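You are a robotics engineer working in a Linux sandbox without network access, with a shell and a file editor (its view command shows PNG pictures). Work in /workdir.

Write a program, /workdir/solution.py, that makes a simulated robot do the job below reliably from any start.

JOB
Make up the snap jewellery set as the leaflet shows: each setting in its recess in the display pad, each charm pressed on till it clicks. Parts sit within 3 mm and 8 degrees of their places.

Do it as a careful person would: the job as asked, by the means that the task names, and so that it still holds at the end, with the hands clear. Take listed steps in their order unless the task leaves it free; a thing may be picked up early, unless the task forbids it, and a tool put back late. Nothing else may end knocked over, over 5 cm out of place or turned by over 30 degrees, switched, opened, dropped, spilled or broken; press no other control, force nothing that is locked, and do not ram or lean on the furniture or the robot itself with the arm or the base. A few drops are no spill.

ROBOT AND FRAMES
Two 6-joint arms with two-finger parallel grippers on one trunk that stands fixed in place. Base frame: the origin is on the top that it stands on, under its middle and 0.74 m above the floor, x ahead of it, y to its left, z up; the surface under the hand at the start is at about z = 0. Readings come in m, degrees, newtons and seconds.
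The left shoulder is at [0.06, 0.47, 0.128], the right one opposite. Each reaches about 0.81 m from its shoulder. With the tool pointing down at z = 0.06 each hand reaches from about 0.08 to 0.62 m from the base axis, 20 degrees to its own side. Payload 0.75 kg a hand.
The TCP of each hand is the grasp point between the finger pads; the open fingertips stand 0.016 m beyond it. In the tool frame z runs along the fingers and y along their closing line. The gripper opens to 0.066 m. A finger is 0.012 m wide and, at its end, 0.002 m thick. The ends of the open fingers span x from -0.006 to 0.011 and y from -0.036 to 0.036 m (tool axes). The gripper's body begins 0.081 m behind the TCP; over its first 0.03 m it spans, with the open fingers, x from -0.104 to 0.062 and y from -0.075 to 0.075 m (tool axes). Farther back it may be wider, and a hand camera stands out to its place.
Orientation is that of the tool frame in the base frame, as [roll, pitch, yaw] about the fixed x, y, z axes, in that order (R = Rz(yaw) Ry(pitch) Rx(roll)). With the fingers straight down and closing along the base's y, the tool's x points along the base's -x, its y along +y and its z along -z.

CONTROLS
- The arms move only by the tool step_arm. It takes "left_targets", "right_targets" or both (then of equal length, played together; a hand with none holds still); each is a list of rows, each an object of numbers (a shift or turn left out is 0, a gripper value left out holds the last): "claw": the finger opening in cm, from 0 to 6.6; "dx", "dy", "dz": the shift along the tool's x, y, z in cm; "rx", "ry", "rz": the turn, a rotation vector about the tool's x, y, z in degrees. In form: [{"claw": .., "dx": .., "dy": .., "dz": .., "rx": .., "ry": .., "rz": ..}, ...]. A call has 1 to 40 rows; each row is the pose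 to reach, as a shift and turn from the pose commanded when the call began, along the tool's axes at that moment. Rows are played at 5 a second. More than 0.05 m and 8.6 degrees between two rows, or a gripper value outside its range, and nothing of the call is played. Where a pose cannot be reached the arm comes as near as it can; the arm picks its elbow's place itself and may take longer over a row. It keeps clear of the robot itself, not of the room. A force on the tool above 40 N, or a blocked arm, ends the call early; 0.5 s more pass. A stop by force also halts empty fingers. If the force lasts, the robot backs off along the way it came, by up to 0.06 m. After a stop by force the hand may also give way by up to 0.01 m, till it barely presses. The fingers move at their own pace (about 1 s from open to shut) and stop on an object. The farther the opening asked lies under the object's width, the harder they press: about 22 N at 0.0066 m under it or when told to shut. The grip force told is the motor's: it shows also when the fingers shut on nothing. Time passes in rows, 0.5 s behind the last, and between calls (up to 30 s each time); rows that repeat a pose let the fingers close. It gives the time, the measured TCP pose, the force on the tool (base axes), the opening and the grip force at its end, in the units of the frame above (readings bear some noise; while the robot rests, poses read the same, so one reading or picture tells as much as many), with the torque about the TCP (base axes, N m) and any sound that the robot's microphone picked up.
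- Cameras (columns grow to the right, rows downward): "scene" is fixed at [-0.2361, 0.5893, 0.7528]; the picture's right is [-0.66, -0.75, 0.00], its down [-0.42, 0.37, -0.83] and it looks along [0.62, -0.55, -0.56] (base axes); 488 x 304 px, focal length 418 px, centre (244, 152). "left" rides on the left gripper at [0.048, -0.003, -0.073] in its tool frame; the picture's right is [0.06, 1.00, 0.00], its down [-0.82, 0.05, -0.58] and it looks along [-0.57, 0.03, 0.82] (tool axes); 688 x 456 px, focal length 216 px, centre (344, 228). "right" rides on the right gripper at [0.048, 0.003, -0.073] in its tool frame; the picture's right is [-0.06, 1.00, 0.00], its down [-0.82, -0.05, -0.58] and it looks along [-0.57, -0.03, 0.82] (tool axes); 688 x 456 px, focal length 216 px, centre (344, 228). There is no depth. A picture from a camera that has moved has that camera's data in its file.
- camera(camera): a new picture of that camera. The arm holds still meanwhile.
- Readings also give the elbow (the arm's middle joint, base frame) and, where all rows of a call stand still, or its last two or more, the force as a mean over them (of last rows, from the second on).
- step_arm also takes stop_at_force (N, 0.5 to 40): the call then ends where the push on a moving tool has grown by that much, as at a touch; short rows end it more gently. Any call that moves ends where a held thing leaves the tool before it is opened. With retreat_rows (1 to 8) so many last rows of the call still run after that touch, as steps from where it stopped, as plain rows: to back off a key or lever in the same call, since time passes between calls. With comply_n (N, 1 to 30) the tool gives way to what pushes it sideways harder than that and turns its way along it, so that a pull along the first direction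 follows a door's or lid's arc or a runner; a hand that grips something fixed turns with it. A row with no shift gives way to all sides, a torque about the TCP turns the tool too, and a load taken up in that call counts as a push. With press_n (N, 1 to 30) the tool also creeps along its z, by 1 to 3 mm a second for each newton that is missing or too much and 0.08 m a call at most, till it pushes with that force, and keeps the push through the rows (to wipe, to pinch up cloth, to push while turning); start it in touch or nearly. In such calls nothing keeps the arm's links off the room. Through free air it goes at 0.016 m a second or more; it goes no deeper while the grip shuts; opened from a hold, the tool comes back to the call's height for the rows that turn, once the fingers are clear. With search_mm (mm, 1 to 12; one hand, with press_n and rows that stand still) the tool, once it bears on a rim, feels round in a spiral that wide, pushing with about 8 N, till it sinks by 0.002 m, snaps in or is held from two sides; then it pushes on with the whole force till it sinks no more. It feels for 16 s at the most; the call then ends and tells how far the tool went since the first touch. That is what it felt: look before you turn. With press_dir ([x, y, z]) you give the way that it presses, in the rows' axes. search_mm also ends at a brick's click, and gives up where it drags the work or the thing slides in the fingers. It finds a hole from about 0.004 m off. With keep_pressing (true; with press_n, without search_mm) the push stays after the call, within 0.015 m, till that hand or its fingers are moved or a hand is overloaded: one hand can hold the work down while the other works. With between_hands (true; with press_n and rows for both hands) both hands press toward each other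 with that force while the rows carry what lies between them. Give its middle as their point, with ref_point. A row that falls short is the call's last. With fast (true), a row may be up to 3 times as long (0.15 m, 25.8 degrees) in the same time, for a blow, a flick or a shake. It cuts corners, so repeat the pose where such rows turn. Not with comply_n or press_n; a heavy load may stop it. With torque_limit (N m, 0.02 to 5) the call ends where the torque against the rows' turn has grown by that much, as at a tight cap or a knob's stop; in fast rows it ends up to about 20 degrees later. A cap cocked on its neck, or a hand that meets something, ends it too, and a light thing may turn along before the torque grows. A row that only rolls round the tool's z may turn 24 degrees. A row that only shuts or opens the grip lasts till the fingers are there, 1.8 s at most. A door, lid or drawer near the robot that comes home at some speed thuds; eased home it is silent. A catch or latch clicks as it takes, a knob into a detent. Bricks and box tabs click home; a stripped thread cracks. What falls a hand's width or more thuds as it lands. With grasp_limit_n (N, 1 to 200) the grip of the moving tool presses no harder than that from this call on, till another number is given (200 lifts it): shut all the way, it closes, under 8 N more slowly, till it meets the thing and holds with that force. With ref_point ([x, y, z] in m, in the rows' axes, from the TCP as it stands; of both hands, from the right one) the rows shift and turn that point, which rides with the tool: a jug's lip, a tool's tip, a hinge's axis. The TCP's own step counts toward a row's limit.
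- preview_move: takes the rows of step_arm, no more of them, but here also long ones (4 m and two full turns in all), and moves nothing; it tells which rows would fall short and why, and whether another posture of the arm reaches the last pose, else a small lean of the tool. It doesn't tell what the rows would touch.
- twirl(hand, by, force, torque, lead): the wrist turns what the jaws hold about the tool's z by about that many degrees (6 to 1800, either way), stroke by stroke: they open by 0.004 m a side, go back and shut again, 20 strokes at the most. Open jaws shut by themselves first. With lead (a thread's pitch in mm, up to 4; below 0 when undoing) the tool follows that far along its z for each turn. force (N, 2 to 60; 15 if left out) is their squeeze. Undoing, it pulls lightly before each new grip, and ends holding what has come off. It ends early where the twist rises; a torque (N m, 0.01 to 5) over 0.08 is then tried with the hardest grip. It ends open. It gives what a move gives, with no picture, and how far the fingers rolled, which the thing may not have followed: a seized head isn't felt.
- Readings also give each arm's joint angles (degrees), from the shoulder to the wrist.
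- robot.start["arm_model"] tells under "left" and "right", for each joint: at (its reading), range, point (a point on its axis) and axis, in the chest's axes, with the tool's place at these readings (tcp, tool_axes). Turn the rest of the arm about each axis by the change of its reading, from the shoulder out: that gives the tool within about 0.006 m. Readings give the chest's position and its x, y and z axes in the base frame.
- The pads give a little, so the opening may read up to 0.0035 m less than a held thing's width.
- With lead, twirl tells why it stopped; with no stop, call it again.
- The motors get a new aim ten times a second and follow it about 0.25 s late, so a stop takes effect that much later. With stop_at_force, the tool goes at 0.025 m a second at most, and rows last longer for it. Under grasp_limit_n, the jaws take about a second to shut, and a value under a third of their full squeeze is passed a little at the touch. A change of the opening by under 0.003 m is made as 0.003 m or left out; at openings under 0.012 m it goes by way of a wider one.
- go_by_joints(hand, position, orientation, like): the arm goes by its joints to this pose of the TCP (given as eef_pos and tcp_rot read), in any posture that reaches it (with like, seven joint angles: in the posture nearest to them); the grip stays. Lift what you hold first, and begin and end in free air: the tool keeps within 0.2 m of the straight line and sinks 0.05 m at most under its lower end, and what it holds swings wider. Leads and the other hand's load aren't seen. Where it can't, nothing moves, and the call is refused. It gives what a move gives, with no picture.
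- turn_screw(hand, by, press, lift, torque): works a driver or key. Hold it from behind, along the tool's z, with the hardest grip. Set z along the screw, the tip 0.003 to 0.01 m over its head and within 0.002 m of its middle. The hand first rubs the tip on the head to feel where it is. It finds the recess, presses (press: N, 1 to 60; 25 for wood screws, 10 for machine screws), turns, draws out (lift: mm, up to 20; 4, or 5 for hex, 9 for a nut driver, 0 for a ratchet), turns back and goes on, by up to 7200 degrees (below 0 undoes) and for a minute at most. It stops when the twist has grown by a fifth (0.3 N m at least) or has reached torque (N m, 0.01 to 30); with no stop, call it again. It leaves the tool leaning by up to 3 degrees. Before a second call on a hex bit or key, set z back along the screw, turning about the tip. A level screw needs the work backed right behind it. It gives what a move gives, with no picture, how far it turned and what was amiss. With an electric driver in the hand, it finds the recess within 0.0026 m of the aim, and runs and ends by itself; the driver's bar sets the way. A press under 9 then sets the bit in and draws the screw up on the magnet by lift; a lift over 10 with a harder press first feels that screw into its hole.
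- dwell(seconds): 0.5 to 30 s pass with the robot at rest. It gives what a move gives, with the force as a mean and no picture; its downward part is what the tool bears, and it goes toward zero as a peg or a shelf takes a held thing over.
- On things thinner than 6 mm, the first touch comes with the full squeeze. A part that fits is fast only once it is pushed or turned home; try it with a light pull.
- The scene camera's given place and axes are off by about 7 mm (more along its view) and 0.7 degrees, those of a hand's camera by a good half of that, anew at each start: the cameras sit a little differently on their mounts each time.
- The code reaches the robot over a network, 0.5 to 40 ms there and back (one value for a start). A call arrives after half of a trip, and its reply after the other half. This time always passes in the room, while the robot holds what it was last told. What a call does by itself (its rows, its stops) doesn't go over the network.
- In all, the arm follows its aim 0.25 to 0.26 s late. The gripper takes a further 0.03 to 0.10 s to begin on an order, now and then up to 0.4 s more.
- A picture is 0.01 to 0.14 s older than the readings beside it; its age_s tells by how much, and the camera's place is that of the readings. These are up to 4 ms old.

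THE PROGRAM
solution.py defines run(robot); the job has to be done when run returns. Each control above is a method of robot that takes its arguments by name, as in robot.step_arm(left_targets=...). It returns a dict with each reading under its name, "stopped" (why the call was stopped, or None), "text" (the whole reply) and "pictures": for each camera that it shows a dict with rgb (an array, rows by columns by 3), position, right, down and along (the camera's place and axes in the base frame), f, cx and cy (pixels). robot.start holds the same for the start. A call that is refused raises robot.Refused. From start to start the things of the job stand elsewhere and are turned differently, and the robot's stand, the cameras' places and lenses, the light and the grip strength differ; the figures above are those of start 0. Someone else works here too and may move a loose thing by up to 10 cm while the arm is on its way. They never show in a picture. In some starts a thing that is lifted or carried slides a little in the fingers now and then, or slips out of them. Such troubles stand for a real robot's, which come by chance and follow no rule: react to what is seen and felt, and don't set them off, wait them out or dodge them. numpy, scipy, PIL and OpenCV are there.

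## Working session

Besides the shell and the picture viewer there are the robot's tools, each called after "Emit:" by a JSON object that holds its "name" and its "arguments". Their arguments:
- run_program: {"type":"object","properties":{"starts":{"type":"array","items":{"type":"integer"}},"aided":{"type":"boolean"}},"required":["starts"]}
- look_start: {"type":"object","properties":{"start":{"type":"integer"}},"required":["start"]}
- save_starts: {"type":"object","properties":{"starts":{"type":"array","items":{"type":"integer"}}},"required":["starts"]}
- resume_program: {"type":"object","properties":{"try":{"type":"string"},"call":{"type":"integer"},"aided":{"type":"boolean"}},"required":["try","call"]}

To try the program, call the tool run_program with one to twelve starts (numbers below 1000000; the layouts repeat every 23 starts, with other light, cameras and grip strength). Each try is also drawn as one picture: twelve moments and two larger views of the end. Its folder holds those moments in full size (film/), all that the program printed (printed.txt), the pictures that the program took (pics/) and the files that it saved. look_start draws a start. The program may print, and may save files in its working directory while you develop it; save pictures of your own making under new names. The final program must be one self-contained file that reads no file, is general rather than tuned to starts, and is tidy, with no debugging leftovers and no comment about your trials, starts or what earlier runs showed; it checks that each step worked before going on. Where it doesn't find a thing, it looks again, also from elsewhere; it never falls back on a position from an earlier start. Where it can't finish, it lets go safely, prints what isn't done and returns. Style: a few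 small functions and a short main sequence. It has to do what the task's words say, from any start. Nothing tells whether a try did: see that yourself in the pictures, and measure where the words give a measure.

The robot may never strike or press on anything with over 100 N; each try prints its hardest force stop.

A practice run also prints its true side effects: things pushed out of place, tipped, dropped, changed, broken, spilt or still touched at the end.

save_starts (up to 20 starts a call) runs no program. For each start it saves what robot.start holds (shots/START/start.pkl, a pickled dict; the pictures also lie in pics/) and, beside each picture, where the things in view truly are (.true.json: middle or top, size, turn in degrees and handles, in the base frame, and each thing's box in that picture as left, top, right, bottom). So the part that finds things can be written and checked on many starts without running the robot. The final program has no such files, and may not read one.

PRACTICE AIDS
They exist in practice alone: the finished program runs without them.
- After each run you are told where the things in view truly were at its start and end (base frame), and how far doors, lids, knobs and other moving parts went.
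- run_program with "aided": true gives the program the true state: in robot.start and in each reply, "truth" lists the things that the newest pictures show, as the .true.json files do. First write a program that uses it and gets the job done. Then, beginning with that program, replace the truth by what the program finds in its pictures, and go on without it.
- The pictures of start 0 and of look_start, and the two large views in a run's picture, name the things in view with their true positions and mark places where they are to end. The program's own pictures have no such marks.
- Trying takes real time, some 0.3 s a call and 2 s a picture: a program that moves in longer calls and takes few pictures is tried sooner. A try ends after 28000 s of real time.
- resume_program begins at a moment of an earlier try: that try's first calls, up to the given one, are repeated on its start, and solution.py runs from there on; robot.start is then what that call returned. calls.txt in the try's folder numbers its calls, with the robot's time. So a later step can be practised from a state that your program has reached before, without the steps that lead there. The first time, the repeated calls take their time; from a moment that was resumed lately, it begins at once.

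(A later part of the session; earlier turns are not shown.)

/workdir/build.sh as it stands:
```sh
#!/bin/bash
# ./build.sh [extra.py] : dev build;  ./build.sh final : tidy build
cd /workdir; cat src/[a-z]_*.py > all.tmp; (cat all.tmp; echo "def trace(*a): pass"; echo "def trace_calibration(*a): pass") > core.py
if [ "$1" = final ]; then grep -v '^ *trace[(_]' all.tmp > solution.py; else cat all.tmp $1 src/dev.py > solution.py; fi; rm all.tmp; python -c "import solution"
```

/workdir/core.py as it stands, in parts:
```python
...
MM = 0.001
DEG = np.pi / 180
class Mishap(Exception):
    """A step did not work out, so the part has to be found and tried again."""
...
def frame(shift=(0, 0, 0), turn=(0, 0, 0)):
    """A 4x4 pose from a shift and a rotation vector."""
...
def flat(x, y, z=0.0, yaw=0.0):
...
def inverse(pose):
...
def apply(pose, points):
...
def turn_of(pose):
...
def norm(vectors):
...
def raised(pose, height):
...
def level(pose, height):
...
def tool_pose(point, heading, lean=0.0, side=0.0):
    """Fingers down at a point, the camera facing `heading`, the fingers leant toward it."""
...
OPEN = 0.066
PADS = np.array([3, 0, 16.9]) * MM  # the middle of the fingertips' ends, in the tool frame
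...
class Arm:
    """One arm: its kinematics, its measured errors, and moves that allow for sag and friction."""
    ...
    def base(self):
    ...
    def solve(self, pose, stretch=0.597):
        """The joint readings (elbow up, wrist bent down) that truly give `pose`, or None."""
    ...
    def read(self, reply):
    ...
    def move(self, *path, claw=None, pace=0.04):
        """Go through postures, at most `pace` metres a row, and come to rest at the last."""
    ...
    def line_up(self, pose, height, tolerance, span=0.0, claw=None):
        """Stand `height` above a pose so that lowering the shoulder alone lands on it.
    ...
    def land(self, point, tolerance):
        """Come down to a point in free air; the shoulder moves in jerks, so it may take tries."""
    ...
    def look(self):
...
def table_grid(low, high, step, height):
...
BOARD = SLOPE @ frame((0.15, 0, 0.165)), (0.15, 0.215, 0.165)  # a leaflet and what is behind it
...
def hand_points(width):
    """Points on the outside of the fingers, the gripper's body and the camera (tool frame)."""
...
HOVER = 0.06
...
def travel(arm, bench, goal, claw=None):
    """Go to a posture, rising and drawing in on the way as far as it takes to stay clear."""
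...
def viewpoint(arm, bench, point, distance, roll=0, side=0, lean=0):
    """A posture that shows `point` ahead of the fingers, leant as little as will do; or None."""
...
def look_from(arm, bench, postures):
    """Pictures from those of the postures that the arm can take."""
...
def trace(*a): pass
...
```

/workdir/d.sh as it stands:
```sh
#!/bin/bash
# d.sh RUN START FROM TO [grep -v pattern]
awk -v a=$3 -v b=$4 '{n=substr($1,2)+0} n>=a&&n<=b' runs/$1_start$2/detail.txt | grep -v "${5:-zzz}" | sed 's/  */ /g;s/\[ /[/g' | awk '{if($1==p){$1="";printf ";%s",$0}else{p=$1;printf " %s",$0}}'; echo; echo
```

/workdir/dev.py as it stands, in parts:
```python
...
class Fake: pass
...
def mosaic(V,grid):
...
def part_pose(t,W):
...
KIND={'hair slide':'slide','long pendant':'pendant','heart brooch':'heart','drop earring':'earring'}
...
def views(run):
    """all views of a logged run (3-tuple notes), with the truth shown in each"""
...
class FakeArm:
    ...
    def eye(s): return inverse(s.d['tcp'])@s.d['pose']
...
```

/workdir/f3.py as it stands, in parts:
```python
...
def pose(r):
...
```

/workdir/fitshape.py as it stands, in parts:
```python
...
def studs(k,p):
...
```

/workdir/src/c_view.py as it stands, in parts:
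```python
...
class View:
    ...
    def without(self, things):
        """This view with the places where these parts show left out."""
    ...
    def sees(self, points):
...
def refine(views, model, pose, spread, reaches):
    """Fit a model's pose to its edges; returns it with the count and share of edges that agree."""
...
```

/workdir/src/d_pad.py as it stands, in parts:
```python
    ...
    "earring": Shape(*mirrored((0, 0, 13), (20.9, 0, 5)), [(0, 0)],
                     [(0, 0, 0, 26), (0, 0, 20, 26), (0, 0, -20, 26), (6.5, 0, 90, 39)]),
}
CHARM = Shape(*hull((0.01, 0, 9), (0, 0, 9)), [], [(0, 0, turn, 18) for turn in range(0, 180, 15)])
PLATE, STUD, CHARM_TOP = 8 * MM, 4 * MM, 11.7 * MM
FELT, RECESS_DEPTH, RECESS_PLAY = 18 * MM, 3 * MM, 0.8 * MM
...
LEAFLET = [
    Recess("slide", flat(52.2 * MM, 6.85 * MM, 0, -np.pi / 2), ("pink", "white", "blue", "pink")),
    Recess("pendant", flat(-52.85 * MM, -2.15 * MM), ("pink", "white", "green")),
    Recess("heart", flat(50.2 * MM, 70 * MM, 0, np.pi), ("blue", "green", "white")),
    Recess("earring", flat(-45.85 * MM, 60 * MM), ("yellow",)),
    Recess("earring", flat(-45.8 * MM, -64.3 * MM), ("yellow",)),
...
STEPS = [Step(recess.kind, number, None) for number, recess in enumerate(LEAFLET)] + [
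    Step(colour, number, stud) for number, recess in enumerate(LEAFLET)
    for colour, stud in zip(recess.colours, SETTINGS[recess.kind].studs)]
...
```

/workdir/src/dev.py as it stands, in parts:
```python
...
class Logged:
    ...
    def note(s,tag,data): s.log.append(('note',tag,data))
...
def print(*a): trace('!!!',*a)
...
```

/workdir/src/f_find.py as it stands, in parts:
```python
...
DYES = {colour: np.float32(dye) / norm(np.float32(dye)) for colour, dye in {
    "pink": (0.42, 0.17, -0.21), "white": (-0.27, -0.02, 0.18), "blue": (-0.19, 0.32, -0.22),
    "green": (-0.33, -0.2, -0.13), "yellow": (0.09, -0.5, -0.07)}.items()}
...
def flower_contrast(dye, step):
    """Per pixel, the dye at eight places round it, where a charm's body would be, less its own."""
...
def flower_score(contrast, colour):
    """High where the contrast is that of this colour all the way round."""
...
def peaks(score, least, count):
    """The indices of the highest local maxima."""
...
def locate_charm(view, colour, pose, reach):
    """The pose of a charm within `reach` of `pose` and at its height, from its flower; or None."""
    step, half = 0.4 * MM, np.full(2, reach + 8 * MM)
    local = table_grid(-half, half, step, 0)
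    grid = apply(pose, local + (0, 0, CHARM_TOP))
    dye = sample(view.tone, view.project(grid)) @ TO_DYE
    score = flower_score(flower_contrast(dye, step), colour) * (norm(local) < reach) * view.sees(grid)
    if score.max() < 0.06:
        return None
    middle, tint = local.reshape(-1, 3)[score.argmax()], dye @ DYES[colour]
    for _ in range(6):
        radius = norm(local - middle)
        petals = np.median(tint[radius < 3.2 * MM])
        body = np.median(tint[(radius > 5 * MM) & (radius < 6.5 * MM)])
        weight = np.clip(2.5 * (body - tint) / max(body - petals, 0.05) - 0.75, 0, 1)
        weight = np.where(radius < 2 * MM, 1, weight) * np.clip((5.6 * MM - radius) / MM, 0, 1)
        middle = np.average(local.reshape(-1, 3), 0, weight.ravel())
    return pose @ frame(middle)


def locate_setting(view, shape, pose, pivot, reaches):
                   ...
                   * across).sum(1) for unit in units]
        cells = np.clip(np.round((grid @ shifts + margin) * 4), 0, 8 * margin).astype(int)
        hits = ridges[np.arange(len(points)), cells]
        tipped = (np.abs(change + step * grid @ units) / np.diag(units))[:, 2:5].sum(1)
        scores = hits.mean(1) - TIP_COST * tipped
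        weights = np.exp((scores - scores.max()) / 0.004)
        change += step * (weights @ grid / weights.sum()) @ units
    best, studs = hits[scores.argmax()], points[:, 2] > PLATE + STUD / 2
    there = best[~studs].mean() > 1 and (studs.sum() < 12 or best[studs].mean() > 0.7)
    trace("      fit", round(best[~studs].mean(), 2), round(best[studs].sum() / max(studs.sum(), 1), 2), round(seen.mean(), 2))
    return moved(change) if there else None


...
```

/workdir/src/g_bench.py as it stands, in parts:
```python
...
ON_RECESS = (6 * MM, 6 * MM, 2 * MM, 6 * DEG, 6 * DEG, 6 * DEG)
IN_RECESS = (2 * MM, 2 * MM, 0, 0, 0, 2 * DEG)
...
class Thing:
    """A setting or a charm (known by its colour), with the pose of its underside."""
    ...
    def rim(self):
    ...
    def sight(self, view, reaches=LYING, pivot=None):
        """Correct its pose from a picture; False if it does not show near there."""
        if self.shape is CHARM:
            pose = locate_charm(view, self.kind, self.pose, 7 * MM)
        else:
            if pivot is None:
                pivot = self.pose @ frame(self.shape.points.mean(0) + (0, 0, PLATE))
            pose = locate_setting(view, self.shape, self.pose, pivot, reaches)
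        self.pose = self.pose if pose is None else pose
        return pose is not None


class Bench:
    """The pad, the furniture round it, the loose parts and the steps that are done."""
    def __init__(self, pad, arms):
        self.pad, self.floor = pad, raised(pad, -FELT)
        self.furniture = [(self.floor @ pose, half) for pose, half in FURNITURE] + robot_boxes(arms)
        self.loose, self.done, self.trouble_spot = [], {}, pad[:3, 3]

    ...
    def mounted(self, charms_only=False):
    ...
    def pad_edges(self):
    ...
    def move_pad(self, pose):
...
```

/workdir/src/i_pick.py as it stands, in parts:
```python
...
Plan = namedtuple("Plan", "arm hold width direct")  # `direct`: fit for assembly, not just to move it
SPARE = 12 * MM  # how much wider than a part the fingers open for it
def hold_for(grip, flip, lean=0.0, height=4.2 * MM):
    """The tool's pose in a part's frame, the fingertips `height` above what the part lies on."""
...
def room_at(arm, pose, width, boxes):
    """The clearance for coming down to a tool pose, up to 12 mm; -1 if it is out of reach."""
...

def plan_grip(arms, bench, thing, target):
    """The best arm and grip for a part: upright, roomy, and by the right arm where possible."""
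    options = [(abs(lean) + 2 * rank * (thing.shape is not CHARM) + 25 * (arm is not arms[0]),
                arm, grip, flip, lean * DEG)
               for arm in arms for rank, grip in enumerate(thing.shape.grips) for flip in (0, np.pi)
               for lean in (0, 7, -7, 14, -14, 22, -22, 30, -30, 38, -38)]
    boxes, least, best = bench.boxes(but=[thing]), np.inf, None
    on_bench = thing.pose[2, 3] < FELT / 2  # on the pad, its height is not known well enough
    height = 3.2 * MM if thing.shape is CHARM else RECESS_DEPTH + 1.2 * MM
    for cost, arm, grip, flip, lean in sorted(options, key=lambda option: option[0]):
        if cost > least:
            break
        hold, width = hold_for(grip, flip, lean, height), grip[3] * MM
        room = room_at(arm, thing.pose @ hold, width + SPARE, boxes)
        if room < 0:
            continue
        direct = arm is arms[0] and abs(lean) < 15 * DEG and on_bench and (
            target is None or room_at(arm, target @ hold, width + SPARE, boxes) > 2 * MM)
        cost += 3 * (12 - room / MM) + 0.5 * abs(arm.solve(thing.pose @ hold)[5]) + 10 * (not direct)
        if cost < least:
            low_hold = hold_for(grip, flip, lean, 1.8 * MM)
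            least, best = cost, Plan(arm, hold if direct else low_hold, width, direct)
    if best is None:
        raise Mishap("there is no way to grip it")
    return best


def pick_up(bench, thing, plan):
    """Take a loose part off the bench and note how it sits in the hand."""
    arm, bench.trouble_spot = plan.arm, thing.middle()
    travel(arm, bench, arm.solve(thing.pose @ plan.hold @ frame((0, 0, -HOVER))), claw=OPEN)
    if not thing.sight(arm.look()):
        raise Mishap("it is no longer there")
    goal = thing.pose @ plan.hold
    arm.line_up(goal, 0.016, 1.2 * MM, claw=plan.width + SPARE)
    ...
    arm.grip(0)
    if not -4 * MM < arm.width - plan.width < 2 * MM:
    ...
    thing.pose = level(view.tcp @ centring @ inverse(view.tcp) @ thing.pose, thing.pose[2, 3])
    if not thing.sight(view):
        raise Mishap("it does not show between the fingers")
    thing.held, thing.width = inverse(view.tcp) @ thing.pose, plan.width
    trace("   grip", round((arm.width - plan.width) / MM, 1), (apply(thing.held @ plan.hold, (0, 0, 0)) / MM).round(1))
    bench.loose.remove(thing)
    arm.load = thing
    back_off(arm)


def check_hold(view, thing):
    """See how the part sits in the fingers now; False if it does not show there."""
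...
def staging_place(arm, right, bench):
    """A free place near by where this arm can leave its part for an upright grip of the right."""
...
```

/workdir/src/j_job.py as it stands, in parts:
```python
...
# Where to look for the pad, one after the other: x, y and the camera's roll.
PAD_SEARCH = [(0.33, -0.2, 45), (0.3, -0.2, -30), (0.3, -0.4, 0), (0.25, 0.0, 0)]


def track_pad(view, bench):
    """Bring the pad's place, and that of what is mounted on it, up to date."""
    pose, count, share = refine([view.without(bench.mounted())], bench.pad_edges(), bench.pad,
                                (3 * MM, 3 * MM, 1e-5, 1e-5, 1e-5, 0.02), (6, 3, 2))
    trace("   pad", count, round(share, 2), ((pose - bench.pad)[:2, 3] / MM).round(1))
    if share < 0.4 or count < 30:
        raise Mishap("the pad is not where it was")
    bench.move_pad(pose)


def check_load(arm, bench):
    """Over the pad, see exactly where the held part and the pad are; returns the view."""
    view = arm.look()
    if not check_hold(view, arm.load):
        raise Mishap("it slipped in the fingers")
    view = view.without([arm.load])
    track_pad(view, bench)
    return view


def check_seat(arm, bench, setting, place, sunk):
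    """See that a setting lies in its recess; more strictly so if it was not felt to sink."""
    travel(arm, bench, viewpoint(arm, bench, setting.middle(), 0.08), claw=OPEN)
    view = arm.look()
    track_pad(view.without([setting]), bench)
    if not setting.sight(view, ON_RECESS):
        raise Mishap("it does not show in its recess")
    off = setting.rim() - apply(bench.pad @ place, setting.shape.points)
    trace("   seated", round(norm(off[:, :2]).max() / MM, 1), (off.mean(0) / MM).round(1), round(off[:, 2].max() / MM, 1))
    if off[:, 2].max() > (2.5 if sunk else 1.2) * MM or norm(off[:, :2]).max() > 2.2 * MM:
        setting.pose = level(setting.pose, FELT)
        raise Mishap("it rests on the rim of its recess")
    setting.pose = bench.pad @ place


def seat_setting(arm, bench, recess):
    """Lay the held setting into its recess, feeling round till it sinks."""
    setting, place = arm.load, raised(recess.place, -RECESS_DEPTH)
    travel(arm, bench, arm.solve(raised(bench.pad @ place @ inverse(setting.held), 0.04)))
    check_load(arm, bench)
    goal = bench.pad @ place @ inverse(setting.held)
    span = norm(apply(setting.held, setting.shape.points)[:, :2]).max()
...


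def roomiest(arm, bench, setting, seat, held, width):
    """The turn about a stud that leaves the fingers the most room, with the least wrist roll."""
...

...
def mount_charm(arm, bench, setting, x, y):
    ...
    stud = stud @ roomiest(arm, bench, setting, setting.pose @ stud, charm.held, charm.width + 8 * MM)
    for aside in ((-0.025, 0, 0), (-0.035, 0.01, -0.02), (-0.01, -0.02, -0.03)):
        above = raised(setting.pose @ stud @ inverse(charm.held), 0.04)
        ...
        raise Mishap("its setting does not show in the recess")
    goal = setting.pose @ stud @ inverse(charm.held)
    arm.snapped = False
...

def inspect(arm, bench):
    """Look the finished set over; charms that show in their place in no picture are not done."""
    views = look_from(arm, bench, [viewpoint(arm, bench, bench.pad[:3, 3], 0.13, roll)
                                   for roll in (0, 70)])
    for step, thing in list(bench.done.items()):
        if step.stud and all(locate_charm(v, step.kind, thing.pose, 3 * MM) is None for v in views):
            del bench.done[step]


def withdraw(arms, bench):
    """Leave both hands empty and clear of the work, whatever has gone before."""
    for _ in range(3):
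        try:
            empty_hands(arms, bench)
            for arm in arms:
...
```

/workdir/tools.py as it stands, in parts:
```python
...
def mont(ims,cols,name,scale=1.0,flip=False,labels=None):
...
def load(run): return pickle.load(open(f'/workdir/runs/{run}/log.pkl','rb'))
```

View /workdir/v/b.png

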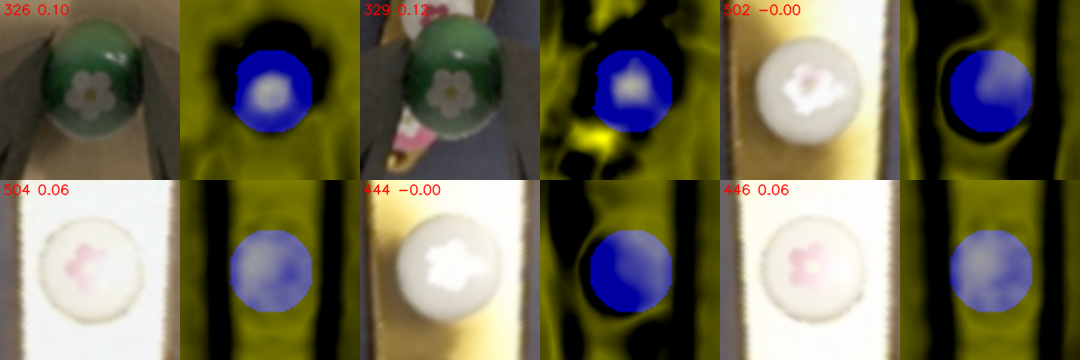

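View /workdir/v/a.png

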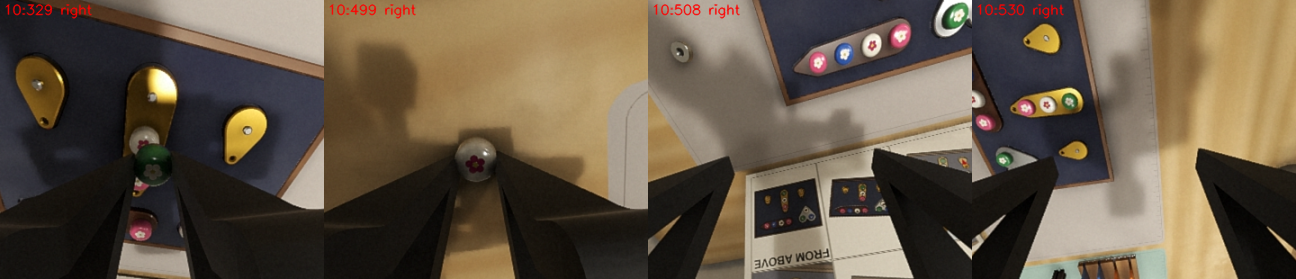

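```bash
cd /workdir && ./d.sh 016 3 128 215 'land\|found\|fit' | cut -c1-2500; ./d.sh 016 7 0 80 'land\|fit' | cut -c1-1500; python - <<'E'
import json
for s in range(23):
    T=json.load(open(f'shots/{s}/pics/000_scene.true.json'))['things']
    print(s,[(t['name'][:5],round(t['centre'][0],3),round(t['centre'][1],3)) for t in T if t['name'].split()[0] in('hair','long','heart','drop')], sum('charm' in t['name'] for t in T))
print(json.load(open(f'shots/7/pics/000_scene.true.json'))['things'][:3])
E
```

```text
 [131] grip -1.3 [-2.6 0.3 -0.4] [134] held [0. -0. 0.3] [-0. 0.4 0. ]; pad 98 0.88 [0.3 0.2] [138] above [-0.2 0.3 -0. ] roll 9 [139] down [-0.7 -0.7 0.3] 2.3 [140] wiggled [-0.2 0.4 0.2] 2.3 [145] pad 107 0.96 [-0.2 -0.4]; seated 0.7 [-0.1 0.3 0.2] 0.4; earring right True 14 [0.307 0.058 0. ] [155] !!! earring into its recess: the fingers did not close on it [160] leaflet 0.56 [0.493 -0.083] 3.4 [166] earring right True 14 [0.313 0.062 0. ] [182] !!! earring into its recess: the fingers did not close on it [187] leaflet 0.56 [0.49 -0.083] 4.1 [193] earring right True 14 [0.318 0.066 0. ] [209] !!! earring into its recess: the fingers did not close on it [214] leaflet 0.56 [0.493 -0.083] 3.4

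 [3] leaflet 0.68 [0.534 -0.18 ] 0.0 [21] calib right 9 0.2 [43] found slide [0.556 0.073 0. ] 0.96; found pendant [0.4 -0.021 0. ] 0.92; found heart [0.302 0.015 0. ] 0.77; found earring [0.16 0.09 0. ] 0.86; found earring [0.124 -0.027 0. ] 0.78; found pink [0.22 -0.458 0. ] 0.47; found pink [0.327 -0.462 0. ] 0.45; found pink [0.484 -0.211 0. ] 0.39; found white [0.287 -0.341 0. ] 0.25; found white [0.414 -0.471 0. ] 0.23; found white [0.588 -0.468 0. ] 0.17; found blue [0.353 -0.369 0. ] 0.39; found blue [0.305 -0.38 0. ] 0.31; found green [0.237 -0.301 0. ] 0.34; found green [0.165 -0.153 0. ] 0.27; found yellow [0.403 -0.331 0. ] 0.45; found yellow [0.457 -0.344 0. ] 0.36; !!! slide into its recess: there is no way to grip it [45] leaflet 0.57 [0.531 -0.18 ] 0.7 [51] found pink [0.485 -0.211 0. ] 0.43; !!! slide into its recess: there is no way to grip it [53] leaflet 0.56 [0.531 -0.18 ] 0.0 [59] found pink [0.485 -0.211 0. ] 0.43; !!! slide into its recess: there is no way to grip it [61] leaflet 0.57 [0.531 -0.18 ] 0.7 [67] found pink [0.485 -0.211 0. ] 0.42

0 [('hair ', 0.479, 0.023), ('long ', 0.382, 0.059), ('heart', 0.308, -0.022), ('drop ', 0.237, 0.069), ('drop ', 0.296, 0.052)] 11
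1 [('hair ', 0.41, 0.018), ('long ', 0.167, -0.184), ('heart', 0.305, 0.036), ('drop ', 0.147, 0.076), ('drop ', 0.292, -0.42)] 11
2 [('hair ', 0.532, 0.068), ('long ', 0.142, -0.077), ('heart', 0.393, 0.014), ('drop ', 0.477, 0.157), ('drop ', 0.503, -0.238)] 11
3 [('hair ', 0.222, -0.027), ('long ', 0.404, 0.07), ('heart', 0.363, 0.003), ('drop ', 0.221, 0.066), ('drop ', 0.317, 0.07)] 11
4 [('hair ', 0.404, 0.003), ('long ', 0.223, -0.009), ('heart', 0.317, 0.024), ('drop ', 0.056, -0.195), ('drop ', 0.185, -0.402)] 11
5 [('hair ', 0.491, 0.028), ('long ', 0.382, -0.006), ('heart', 0.233, -0.114), ('drop ', 0.188, -0.019), ('drop ', 0.32, 0.011)] 11
6 [('hair ', 0.472, 0.029), ('long ', 0.26, 0.021), ('heart', 0.355, 0.025), ('drop ', 0.186, -0.227), ('drop ', 0.215, -0.31)] 9
7 [('hair ', 0.604, 0.088), ('long ', 0.437, -0.015), ('heart', 0.324, 0.012), ('drop ', 0.175, 0.08), ('drop ', 0.129, -0.031)] 11
8 [('hair ', 0.434, 0.065), ('long ', 0.331, -0.004), ('heart', 0.26, -0.072), ('drop ', 0.079, -0.043), ('drop ', 0.104, -0.211)] 11
9 [('hair ', 0.46, 0.035), ('long ', 0.296, -0.002), ('heart', 0.201, -0.248), ('drop ', 0.127, 0.047), ('drop ', 0.496, -0.182)] 11
10 [('hair ', 0.498, 0.059), ('long ', 0.363, -0.001), ('heart', 0.295, -0.025), ('drop ', 0.234, -0.173), ('drop ', 0.17, -0.177)] 11
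11 [('hair ', 0.444, -0.089), ('long ', 0.333, 0.01), ('heart', 0.314, -0.072), ('drop ', 0.081, -0.021), ('drop ', 0.131, -0.131)] 11
12 [('hair ', 0.465, 0.014), ('long ', 0.367, 0.064), ('heart', 0.364, -0.022), ('drop ', 0.243, 0.065), ('drop ', 0.254, -0.026)] 11
13 [('hair ', 0.498, 0.037), ('long ', 0.384, 0.062), ('heart', 0.352, -0.012), ('drop ', 0.191, -0.196), ('drop ', 0.233, -0.133)] 11
14 [('hair ', 0.493, 0.004), ('long ', 0.402, 0.035), ('heart', 0.305, 0.023), ('drop ', 0.094, -0.054), ('drop ', 0.497, 0.111)] 11
15 [('hair ', 0.521, 0.092), ('long ', 0.188, -0.183), ('heart', 0.466, -0.012), ('drop ', 0.291, -0.029), ('drop ', 0.381, 0.003)] 11
16 [('hair ', 0.502, 0.016), ('long ', 0.29, 0.025), ('heart', 0.417, 0.007), ('drop ', 0.183, -0.088), ('drop ', 0.536, 0.124)] 11
17 [('hair ', 0.495, -0.002), ('long ', 0.414, 0.023), ('heart', 0.113, 0.048), ('drop ', 0.116, -0.072), ('drop ', 0.205, 0.014)] 11
18 [('hair ', 0.497, 0.093), ('long ', 0.313, -0.023), ('heart', 0.438, -0.022), ('drop ', 0.203, 0.002), ('drop ', 0.204, -0.079)] 11
19 [('hair ', 0.454, 0.023), ('long ', 0.213, -0.004), ('heart', 0.346, -0.011), ('drop ', 0.126, 0.063), ('drop ', 0.222, -0.255)] 11
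20 [('hair ', 0.494, 0.025), ('long ', 0.365, 0.054), ('heart', 0.403, -0.016), ('drop ', 0.182, -0.111), ('drop ', 0.5, -0.092)] 11
21 [('hair ', 0.495, 0.055), ('long ', 0.398, 0.065), ('heart', 0.401, -0.007), ('drop ', 0.308, 0.061), ('drop ', 0.277, -0.006)] 10
22 [('hair ', 0.468, 0.012), ('long ', 0.186, 0.038), ('heart', 0.208, -0.073), ('drop ', 0.297, 0.044), ('drop ', 0.497, -0.165)] 11
[{'name': 'hair slide', 'centre': [0.604, 0.088, 0.006], 'size': [0.118, 0.028, 0.012], 'yaw': 31.0, 'tilt': 0, 'foot_top_z': [0.0, 0.012], 'box': [101, 170, 142, 180]}, {'name': 'long pendant', 'centre': [0.437, -0.015, 0.006], 'size': [0.029, 0.089, 0.012], 'yaw': -64.0, 'tilt': 0, 'foot_top_z': [0.0, 0.012], 'box': [173, 171, 203, 182]}, {'name': 'heart brooch', 'centre': [0.324, 0.012, 0.006], 'size': [0.058, 0.056, 0.012], 'yaw': 105.0, 'tilt': 0, 'foot_top_z': [0.0, 0.012], 'box': [204, 193, 225, 211]}]
```

```bash
cd /workdir && python - <<'E'
import json,glob
for s in (7,3):
    T={}
    for f in glob.glob(f'shots/{s}/pics/*.true.json'):
        for t in json.load(open(f))['things']: T[(t['name'],tuple(t['centre']))]=t
    print(s)
    for t in T.values():
        if 'charm' not in t['name']: print('  ',t['name'],t['centre'],t['size'],t['yaw'])
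E
cat > t50.py <<'E'
from dev import *
ims=[]
for run in ('016_start7','016_start3'):
    V,pad,W=views(run); U=[v for v in V if v.tag=='survey' and v.call<46]
    g=table_grid(pad[:2,3]+(-0.35,-0.05),pad[:2,3]+(0.4,0.55),0.001,0.004)
    ims.append(mosaic(U,g)[::-1,::-1]); del V,U
mont(ims,2,'a',1.0)
E
timeout 200 python t50.py
```

```text
7
   hair slide [0.604, 0.088, 0.006] [0.118, 0.028, 0.012] 31.0
   long pendant [0.437, -0.015, 0.006] [0.029, 0.089, 0.012] -64.0
   heart brooch [0.324, 0.012, 0.006] [0.058, 0.056, 0.012] 105.0
   drop earring [0.175, 0.08, 0.006] [0.026, 0.039, 0.012] -112.0
   drop earring [0.129, -0.031, 0.006] [0.026, 0.039, 0.012] 55.0
3
   hair slide [0.222, -0.027, 0.006] [0.118, 0.028, 0.012] 177.0
   long pendant [0.404, 0.07, 0.006] [0.029, 0.089, 0.012] -86.0
   heart brooch [0.363, 0.003, 0.006] [0.058, 0.056, 0.012] -90.0
   drop earring [0.221, 0.066, 0.006] [0.026, 0.039, 0.012] -175.0
   drop earring [0.317, 0.07, 0.006] [0.026, 0.039, 0.012] -85.0
```

View /workdir/v/a.png

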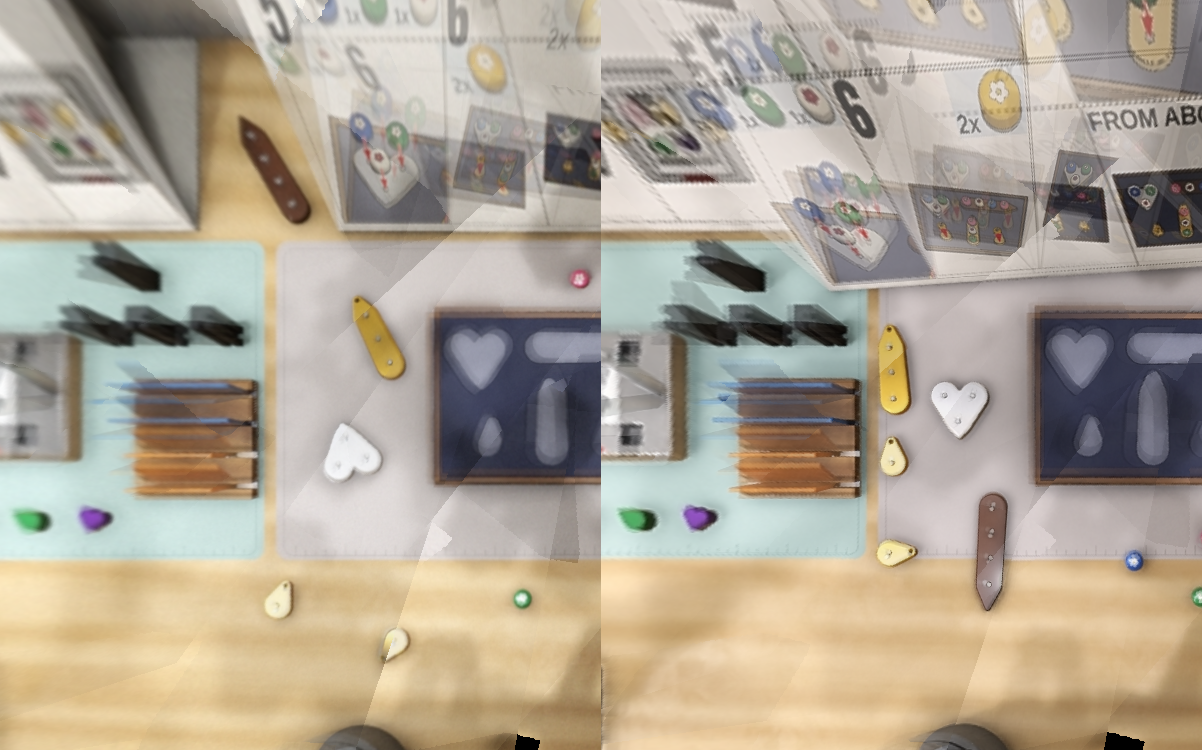

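```bash
cd /workdir && ./d.sh 016 10 326 400 'found' | cut -c1-2500; python - <<'E'
from dev import *
L=[l for l in load('016_start10') if l[0]!='note']
for i in (360,361,378,379): print(i,L[i][0],L[i][2].get('right_grip_width'))
for i in (353,357,371,375): 
    print(i,[(t['name'],t['centre'],t.get('tilt')) for t in L[i][2].get('truth',[]) if 'green' in t['name']])
for i in (508,): print([t for t in L[i][2].get('truth',[]) if 'white' in t['name']])
LL=load('016_start10'); st=LL[0][2]; cal=[l[2] for l in LL if l[1]=='calib'][0]
pickle.dump((st,cal),open('state10.pkl','wb'))
E
sed -n 500,512p runs/016_start10/calls.txt | cut -c1-150
```

```text
 [326] grip -1.1 [-1.1 -0.2 0.2] [329] held [-7.1 -6. -0. ] [-0. -0. 0.]; pad 143 0.82 [0.6 -0.3]; fit 1.24 1.36 0.53 [338] above [-0.8 0.7 0. ] roll 31 [339] down [-0.9 1.1 1.1] 6.5 [340] = 44.3 11.2 False [341] = 44.1 15.3 False [342] = 44.0 19.8 False [343] = 44.0 22.2 False; end [-1.1 1.1 0.8] 22.2 False [347] !!! green charm on the pendant: it did not snap on [349] leaflet 0.56 [0.543 -0.186] 0.0 [355] green right False 0 [0.316 -0.183 0.023] [359] land 0.0 -0.1 1.2 [361] !!! green charm on the pendant: the fingers did not close on it [366] leaflet 0.57 [0.543 -0.186] 0.0 [372] green right False 0 [0.314 -0.183 0.023] [377] land 0.0 0.7 0.4 [379] !!! green charm on the pendant: the fingers did not close on it [384] leaflet 0.57 [0.543 -0.186] 0.0

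360 step_arm 0.0306
361 step_arm 0.0215
378 step_arm 0.03
379 step_arm 0.0215
353 [('green snap charm', [0.313, -0.184, 0.029], 0)]
357 [('green snap charm', [0.313, -0.184, 0.029], 0)]
371 [('green snap charm', [0.312, -0.184, 0.029], 0)]
375 [('green snap charm', [0.312, -0.184, 0.029], 0)]
[{'name': 'white snap charm', 'centre': [0.428, -0.206, 0.029], 'size': [0.018, 0.018, 0.011], 'yaw': -152.0, 'tilt': 0, 'foot_top_z': [0.023, 0.034]}, {'name': 'white snap charm', 'centre': [0.383, -0.394, 0.006], 'size': [0.018, 0.018, 0.011], 'yaw': 125.0, 'tilt': 180, 'foot_top_z': [0.0, 0.011]}]
500 789.1 s step_arm
501 792.9 s step_arm
502 793.7 s go_by_joints
503 796.1 s step_arm
504 796.1 s camera
505 799.3 s step_arm
506 799.3 s camera
507 801.6 s step_arm
508 801.6 s camera
509 804.5 s step_arm
510 804.5 s camera
511 807.7 s step_arm
512 807.7 s camera
```

```bash
cd /workdir && cp -r src src_016 && python - <<'E'
import re
def sub(f,a,b,n=1):
    s=open(f).read(); assert s.count(a)>=1,(f,a); open(f,'w').write(s.replace(a,b) if n==0 else s.replace(a,b,n))
sub('src/f_find.py',"there = best[~studs].mean() > 1 and (studs.sum() < 12 or best[studs].mean() > 0.7)","there = best[~studs].mean() > 0.7 and (studs.sum() < 12 or best[studs].mean() > 0.45)")
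sub('src/d_pad.py',"[(0, 0, 0, 26), (0, 0, 20, 26), (0, 0, -20, 26), (6.5, 0, 90, 39)]),","[(0, 0, turn, 26) for turn in (0, 20, -20)]),")
sub('src/d_pad.py',"PLATE, STUD, CHARM_TOP = 8 * MM, 4 * MM, 11.7 * MM","PLATE, STUD, STUD_WIDTH, CHARM_TOP = 8 * MM, 4 * MM, 5.3 * MM, 11.7 * MM")
s=open('src/i_pick.py').read()
a=s.index('def plan_grip'); b=s.index('def pick_up')
s=s[:a]+'''def grips_for(thing):
    """The ways to take a part: cost, grip, the fingertips' height, and if it is fit for assembly.

    A part that is only to be moved is taken lower, or, where there is no room, by a stud.
    """
    on_bench = thing.pose[2, 3] < FELT / 2  # on the pad, its height is not known well enough
    for rank, grip in enumerate(thing.shape.grips):
        if thing.shape is CHARM:
            yield 0, grip, 3.2 * MM, on_bench
            if on_bench:
                yield 10, grip, 1.8 * MM, False
        else:
            yield 2 * rank, grip, RECESS_DEPTH + 1.2 * MM, on_bench
            yield 2 * rank + 10, grip, 1.8 * MM, False
    for (x, y), turn in itertools.product(thing.shape.studs, range(0, 180, 20)):
        yield 70, (x, y, turn, STUD_WIDTH / MM), PLATE, False


def plan_grip(arms, bench, thing, target):
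    """The best arm and grip for a part: upright, roomy, by the right arm, and not yet failed."""
    options = [(cost + abs(lean) + 25 * (arm is not arms[0]), arm, grip, flip, lean * DEG, height, fit)
               for cost, grip, height, fit in grips_for(thing) for arm in arms for flip in (0, np.pi)
               for lean in (0, 7, -7, 14, -14, 22, -22, 30, -30, 38, -38)
               if not fit or arm is arms[0] and abs(lean) < 15]
    boxes, least, best = bench.boxes(but=[thing]), np.inf, None
    for cost, arm, grip, flip, lean, height, fit in sorted(options, key=lambda option: option[0]):
        if cost > least:
            break
        hold, width = hold_for(grip, flip, lean, height), grip[3] * MM
        room = room_at(arm, thing.pose @ hold, width + SPARE, boxes)
        if room < 0 or (fit and target is not None
                        and room_at(arm, target @ hold, width + SPARE, boxes) < 2 * MM):
            continue
        cost += 3 * (12 - room / MM) + 0.5 * abs(arm.solve(thing.pose @ hold)[5])
        for failed in bench.failed_grips:
            change = inverse(failed) @ thing.pose @ hold
            cost += 30 * (norm(turn_of(change)) < 35 * DEG and norm(change[:3, 3]) < 12 * MM)
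        if cost < least:
            least, best = cost, Plan(arm, hold, width, fit)
    if best is None:
        raise Mishap("there is no way to grip it")
    return best


'''+s[b:]
open('src/i_pick.py','w').write(s)
sub('src/i_pick.py',"""    travel(arm, bench, arm.solve(thing.pose @ plan.hold @ frame((0, 0, -HOVER))), claw=OPEN)
""","""    bench.failed_grips.append(thing.pose @ plan.hold)
    travel(arm, bench, arm.solve(thing.pose @ plan.hold @ frame((0, 0, -HOVER))), claw=OPEN)
""")
sub('src/i_pick.py',"""    bench.loose.remove(thing)
    arm.load = thing
""","""    bench.loose.remove(thing)
    bench.failed_grips.clear()
    arm.load = thing
""")
sub('src/g_bench.py',"self.loose, self.done, self.trouble_spot = [], {}, pad[:3, 3]","self.loose, self.done, self.failed_grips, self.trouble_spot = [], {}, [], pad[:3, 3]")
E
./build.sh; cat > t51.py <<'E'
from dev import *
import json,glob,sys
PAD={4:(0.275,-0.188),8:(0.275,-0.238),11:(0.325,-0.238)}
LEAF={3:(0.493,-0.083,3.4),14:(0.565,-0.252,0.7),12:(0.543,-0.206,3.4)}
def setup(s):
    r=Fake(); r.start=pickle.load(open(f'shots/{s}/start.pkl','rb')); arms=Arm(r,'right'),Arm(r,'left')
    T={}
    for f in glob.glob(f'shots/{s}/pics/*.true.json'):
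        for t in json.load(open(f))['things']: T[(t['name'],tuple(t['centre']))]=t
    b=Bench(flat(*PAD.get(s,(0.375,-0.188)),FELT),arms)
    l=LEAF.get(s); b.furniture[0]=((flat(l[0],l[1],0,l[2]*DEG) if l else b.floor@flat(0.16,0))@BOARD[0],BOARD[1])
    for t in T.values():
        k=KIND.get(t['name']) or ('snap charm' in t['name'] and t['name'].split()[0])
        if k: b.loose.append(Thing(k,level(part_pose(t,np.eye(4)),0)))
    return arms,b
if __name__=='__main__':
  for s in map(int,sys.argv[1:]):
    arms,b=setup(s); out=[]; t0=time.time()
    for step in STEPS:
        rec=LEAFLET[step.recess]; target=None if step.stud else b.pad@rec.place
        things=[t for t in b.loose if t.kind==step.kind]
        if not things: continue
        th=min(things,key=lambda t:norm((t.pose-b.pad)[:2,3])); o=''
        try:
            for i in range(4):
                p=plan_grip(arms,b,th,target); room=room_at(p.arm,th.pose@p.hold,p.width+SPARE,b.boxes(but=[th]))
                if not p.direct or room<0.005: o+=f"{p.arm.side[0]}{round(np.arccos(-p.hold[2,2])/DEG)}{'S' if p.width<0.01 else ''}{'D' if p.direct else ''}/{room/MM:.0f} "
                if p.direct: break
                b.loose.remove(th); th.held,th.width=inverse(p.hold),p.width; p.arm.load=th; th.pose=staging_place(p.arm,arms[0],b); p.arm.load=None; b.loose.append(th)
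        except Mishap as e: o+='!!!'+str(e)
        if o: out.append(f'{step.kind}:{o}')
        if th in b.loose: b.loose.remove(th)
        th.pose=b.pad@raised(rec.place,-RECESS_DEPTH)@(flat(step.stud[0]*MM,step.stud[1]*MM,PLATE) if step.stud else np.eye(4)); b.done[step]=th
    print(s,round(time.time()-t0),' '.join(out),flush=True)
E
timeout 550 python t51.py $(seq 0 22)
```

```text
0 11 slide:r22/12  pendant:l0/4 
1 6 
2 12 slide:l14/12  earring:l0S/12 
3 9 pendant:l0/5  earring:r22/1 
4 11 green:r22/9 
5 7 slide:r22/12 
6 7 slide:l7/12 
7 20 slide:l22S/12 
8 10 slide:l0/12 
9 8 
10 7 slide:l14/12 
11 7 
12 8 slide:r22/12  pendant:l0/4 
13 6 slide:r30/12  pendant:l0/4 
14 8 slide:r22/12  pendant:l0/12  earring:l7/6 
15 7 slide:l7/12 
16 8 slide:r22/12  earring:l14/12 
17 9 slide:r22/12  white:r22/12 
18 7 slide:l7/9 
19 9 slide:l7/12 
20 10 slide:l14/12  pendant:l0/5 
21 9 slide:l14/12  pendant:l0/7 
22 7 
```

```bash
cd /workdir && python - <<'E'
def sub(f,a,b,n=1):
    s=open(f).read(); assert s.count(a)>=1,(f,a); open(f,'w').write(s.replace(a,b) if n==0 else s.replace(a,b,n))
sub('src/i_pick.py',"""        cost += 3 * (12 - room / MM) + 0.5 * abs(arm.solve(thing.pose @ hold)[5])
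""","""        cost += np.interp(room / MM, (0, 3, 12), (70, 27, 0))
        cost += 0.5 * abs(arm.solve(thing.pose @ hold)[5])
""")
sub('src/f_find.py',"""    score = flower_score(flower_contrast(dye, step), colour) * (norm(local) < reach) * view.sees(grid)
    if score.max() < 0.06:
        return None
    middle, tint = local.reshape(-1, 3)[score.argmax()], dye @ DYES[colour]
""","""    score = flower_score(flower_contrast(dye, step), colour) * view.sees(grid)
    found = [local[index] for index in peaks(score, 0.06, 50) if norm(local[index]) < reach]
    if not found:
        return None
    middle, tint = found[0], dye @ DYES[colour]
""")
sub('src/g_bench.py',"locate_charm(view, self.kind, self.pose, 7 * MM)","locate_charm(view, self.kind, self.pose, np.mean(reaches[:2]))")
sub('src/i_pick.py',"""    if not thing.sight(view):
        raise Mishap("it does not show between""","""    if not thing.sight(view) and thing.shape is not CHARM:
        raise Mishap("it does not show between""")
s=open('src/j_job.py').read()
a=s.index('def track_pad'); b=s.index('def roomiest')
s=s[:a]+'''def track_pad(view, bench):
    """Bring the pad's place, and that of what is mounted on it, up to date; False if unseen."""
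    pose, count, share = refine([view.without(bench.mounted())], bench.pad_edges(), bench.pad,
                                (3 * MM, 3 * MM, 1e-5, 1e-5, 1e-5, 0.02), (6, 3, 2))
    trace("   pad", count, round(share, 2), ((pose - bench.pad)[:2, 3] / MM).round(1))
    if share < 0.4 or count < 30:
        return False
    bench.move_pad(pose)
    return True


def take_aim(arm, bench, pose, setting=None):
    """Over where the held part is to go, see exactly where it, the pad and its setting are."""
    for aside in ASIDE[1:] if setting else ASIDE:
        travel(arm, bench, arm.solve(raised(pose @ inverse(arm.load.held), 0.04) @ frame(aside)))
        view = arm.look()
        if check_hold(view, arm.load) and track_pad(view.without([arm.load]), bench):
            view = view.without([arm.load] + bench.mounted(charms_only=True))
            if setting is None or setting.sight(view, IN_RECESS):
                return
    raise Mishap("it and its place do not both show")


def check_seat(arm, bench, setting, place, sunk):
    """See that a setting lies in its recess; more strictly so if it was not felt to sink."""
    for distance, lean in ((0.08, 0), (0.12, 20)):
        travel(arm, bench, viewpoint(arm, bench, setting.middle(), distance, lean=lean), claw=OPEN)
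        view = arm.look()
        if track_pad(view.without([setting]), bench) and setting.sight(view, ON_RECESS):
            break
    else:
        raise Mishap("it does not show in its recess")
    off = setting.rim() - apply(bench.pad @ place, setting.shape.points)
    trace("   seated", round(norm(off[:, :2]).max() / MM, 1), (off.mean(0) / MM).round(1), round(off[:, 2].max() / MM, 1))
    high = np.ptp(off[:, 2]) > 2.2 * MM if sunk else off[:, 2].max() > 1.2 * MM
    if high or norm(off[:, :2]).max() > 2.2 * MM:
        setting.pose = level(setting.pose, FELT)
        raise Mishap("it rests on the rim of its recess")
    setting.pose = bench.pad @ place


def seat_setting(arm, bench, recess):
    """Lay the held setting into its recess, feeling round till it sinks."""
    setting, place = arm.load, raised(recess.place, -RECESS_DEPTH)
    take_aim(arm, bench, bench.pad @ place)
'''+s[s.index("    goal = bench.pad @ place @ inverse(setting.held)"):]
a=s.index('    for aside in ((-0.025'); b=s.index('    goal = setting.pose @ stud @ inverse(charm.held)')
s=s[:a]+"    take_aim(arm, bench, setting.pose @ stud, setting)\n"+s[b:]
s=s.replace('''(0.25, 0.0, 0)]
''','''(0.25, 0.0, 0)]
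# Where to look at a held part and its place from, in the tool's axes from straight above.
ASIDE = [(0, 0, 0), (-0.025, 0, 0), (-0.035, 0.01, -0.02), (-0.01, -0.02, -0.03)]
''')
a=s.index('def inspect'); b=s.index('def withdraw')
s=s[:a]+'''def inspect(arm, bench):
    """Look the set over; charms that show in their place from no side are not done after all."""
    unseen = [step for step in bench.done if step.stud]
    for roll, side, lean in ((0, 0, 0), (0, 25, 15), (0, -25, 15), (70, 0, 30), (-70, 0, -15)):
        q = viewpoint(arm, bench, bench.pad[:3, 3], 0.13, roll, side, lean)
        for view in look_from(arm, bench, [q] if unseen else []):
            unseen = [step for step in unseen
                      if locate_charm(view, step.kind, bench.done[step].pose, 4 * MM) is None]
            trace("   unseen", len(unseen))
    for step in unseen:
        del bench.done[step]


'''+s[b:]
open('src/j_job.py','w').write(s)
E
cat > exp_flip.py <<'E'


def resumed(robot):
    import pickle
    st,(errors,pad)=pickle.load(open('/workdir/state10.pkl','rb'))
    now=robot.start; robot.start=st
    arms=Arm(robot,'right'),Arm(robot,'left'); arms[0].errors=errors; arms[0].calibrated=True
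    robot.note('calib',(errors,pad))
    for a in arms: a.read(now)
    return arms,Bench(pad,arms),pad@inverse(flat(0.375,-0.188,FELT))
def tru(robot,name='white'):
    T=[l[2] for l in robot.log if l[0]=='camera'][-1]['truth']
    return [t for t in T if name in t['name'] and t['centre'][2]<0.02 and t['centre'][1]<-0.3]
def run(robot):
    arms,bench,W=resumed(robot); arm=arms[0]
    p=apply(W,(0.383,-0.394,0.005))
    look_from(arm,bench,[viewpoint(arm,bench,p,0.06)])
    p=apply(W,tru(robot)[0]['centre']); p[2]=0; print(tru(robot))
    head=np.arctan2(*(p-apply(arm.base(),arm.pivots[1]))[1::-1])
    for lean in (40,):
        hold=hold_for((0,0,0,18),0,lean*DEG,3*MM); P=flat(*p,head)
        travel(arm,bench,arm.solve(P@hold@frame((0,0,-0.03))),claw=OPEN); arm.look()
        goal=P@hold
        arm.line_up(goal,0.016,1.0*MM,claw=0.03); arm.land(goal[:3,3],1.0*MM); arm.look()
        arm.grip(0); print('w',arm.width); arm.look(); print(tru(robot))
        for l in (20,0,-20,-38):
            q=arm.solve(tool_pose(p+(0,0,0.03),head,l*DEG)@frame(-PADS))
            if q is None: print('no',l); continue
            arm.move(q); arm.look(); print(l,[(t['centre'],t['tilt']) for t in [l[2] for l in robot.log if l[0]=='camera'][-1]['truth'] if 'white' in t['name'] and t['centre'][1]<-0.3])
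E
./build.sh exp_flip.py
```

```text
(no output)
```

Emit:
{"name": "resume_program", "arguments": {"try": "016_start10", "call": 510, "aided": true}}

```text
start 10: the program ran to its end; ended at 808 s after 3 calls; force stops 0; side effects: none; picture: runs/017_start10/film.png
truly, at the start (base frame, m): hair slide middle [0.498, 0.059, 0.006], turned -94.0 degrees; long pendant middle [0.363, -0.001, 0.006], turned -170.0 degrees; heart brooch middle [0.295, -0.025, 0.006], turned -91.0 degrees; drop earring middle [0.234, -0.173, 0.006], turned 9.0 degrees; drop earring middle [0.17, -0.177, 0.006], turned 144.0 degrees; pink snap charm middle [0.363, -0.349, 0.006], turned -178.0 degrees; white snap charm middle [0.488, -0.152, 0.006], turned 117.0 degrees; blue snap charm middle [0.269, -0.36, 0.006], turned -112.0 degrees; pink snap charm middle [0.334, -0.464, 0.006], turned -161.0 degrees; green snap charm middle [0.476, -0.492, 0.006], turned -148.0 degrees; white snap charm middle [0.225, -0.519, 0.006], turned 101.0 degrees; pink snap charm middle [0.116, -0.266, 0.006], turned 132.0 degrees; blue snap charm middle [0.23, -0.246, 0.006], turned 109.0 degrees; green snap charm middle [0.342, -0.559, 0.006], turned -28.0 degrees; white snap charm middle [0.504, -0.374, 0.006], turned -85.0 degrees; yellow snap charm middle [0.227, -0.392, 0.006], turned 15.0 degrees
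truly, at the end (base frame, m): hair slide middle [0.428, -0.225, 0.021], turned -90.0 degrees; long pendant middle [0.352, -0.19, 0.021], turned -90.0 degrees; heart brooch middle [0.412, -0.118, 0.021], turned -88.0 degrees; drop earring middle [0.336, -0.128, 0.021], turned -90.0 degrees; drop earring middle [0.336, -0.252, 0.021], turned -90.0 degrees; pink snap charm middle [0.428, -0.18, 0.029], turned -162.0 degrees; white snap charm middle [0.428, -0.206, 0.029], turned -152.0 degrees; blue snap charm middle [0.425, -0.103, 0.029], turned -96.0 degrees; pink snap charm middle [0.374, -0.189, 0.029], turned -115.0 degrees; green snap charm middle [0.322, -0.19, 0.029], turned -144.0 degrees; white snap charm middle [0.383, -0.394, 0.006], turned 125.0 degrees; pink snap charm middle [0.428, -0.258, 0.029], turned 147.0 degrees; green snap charm middle [0.426, -0.132, 0.029], turned 17.0 degrees; white snap charm middle [0.348, -0.19, 0.029], turned -129.0 degrees; yellow snap charm middle [0.11, -0.344, 0.006], turned 94.0 degrees; display pad middle [0.375, -0.188, 0.009], turned -90.0 degrees
3 [{'name': 'white snap charm', 'centre': [0.383, -0.394, 0.006], 'size': [0.018, 0.018, 0.011], 'yaw': 125.0, 'tilt': 180, 'foot_top_z': [0.0, 0.011]}]
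3 Traceback (most recent call last):
  File "solution.py", line 1504, in run
    try: _run(R)
         ~~~~^^^
  File "solution.py", line 1467, in run
    travel(arm,bench,arm.solve(P@hold@frame((0,0,-0.03))),claw=OPEN); arm.look()
    ~~~~~~^^^^^^^^^^^^^^^^^^^^^^^^^^^^^^^^^^^^^^^^^^^^^^^^^^^^^^^^^^
  File "solution.py", line 925, in travel
    raise Mishap("the place is out of reach")
<run_path>.Mishap: the place is out of reach

real 5 cpu 1 calls 6
```

```bash
cd /workdir && cat > t52.py <<'E'
from t51 import *
arms,b=setup(10); A=arms[0]; print(np.degrees(A.limits).round())
pts=hand_points(0.03)
for d in (0.25,0.33,0.4,0.45,0.5):
  p=np.array([0.06+d,-0.47,0.005])
  for h in (0,45,90,135,180):
    ok=[l for l in range(-70,71,2) if A.solve(tool_pose(p,h*DEG,l*DEG)@frame(-PADS)) is not None]
    print(d,h,(ok[0],ok[-1],len(ok)==(ok[-1]-ok[0])//2+1) if ok else None,end=' | ')
  print()
for l in (-50,-45,-40,-35,40,45,50,55,60):
    P=tool_pose((0,0,0.006),0,l*DEG)@frame(-PADS); print(l,apply(P,pts)[:,2].min().round(4),apply(P,pts[pts[:,2]<-0.02])[:,2].min().round(4))
E
timeout 200 python t52.py; python - <<'E'
from dev import *
L=[l for l in load('017_start10') if l[0]=='camera']
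im=np.asarray(L[0][2]['pictures']['right']['rgb'])
mont([im[100:280,240:450]],1,'a',4)
E
```

```text
[[-175.  175.]
 [-104.   70.]
 [   2.  178.]
 [-175.  175.]
 [-105.  126.]
 [-175.  175.]]
0.25 0 (-70, 18, True) | 0.25 45 (-70, 30, True) | 0.25 90 (-70, 70, True) | 0.25 135 (-28, 70, True) | 0.25 180 None | 
0.33 0 (-64, 26, True) | 0.33 45 (-70, 46, True) | 0.33 90 (-70, 70, True) | 0.33 135 (-46, 70, True) | 0.33 180 None | 
0.4 0 (-50, 28, True) | 0.4 45 (-66, 48, True) | 0.4 90 (-70, 70, True) | 0.4 135 (-48, 66, True) | 0.4 180 None | 
0.45 0 (-38, 32, True) | 0.45 45 (-54, 50, True) | 0.45 90 (-70, 70, True) | 0.45 135 (-50, 54, True) | 0.45 180 None | 
0.5 0 (-24, 34, True) | 0.5 45 (-34, 52, True) | 0.5 90 (-70, 70, True) | 0.5 135 (-52, 34, True) | 0.5 180 None | 
-50 -0.0118 -0.0118
-45 0.001 0.001
-40 0.0021 0.0137
-35 0.0026 0.0265
40 0.0021 0.031
45 0.0018 0.0271
50 0.0014 0.0199
55 0.0011 0.0104
60 0.0008 0.0009
```

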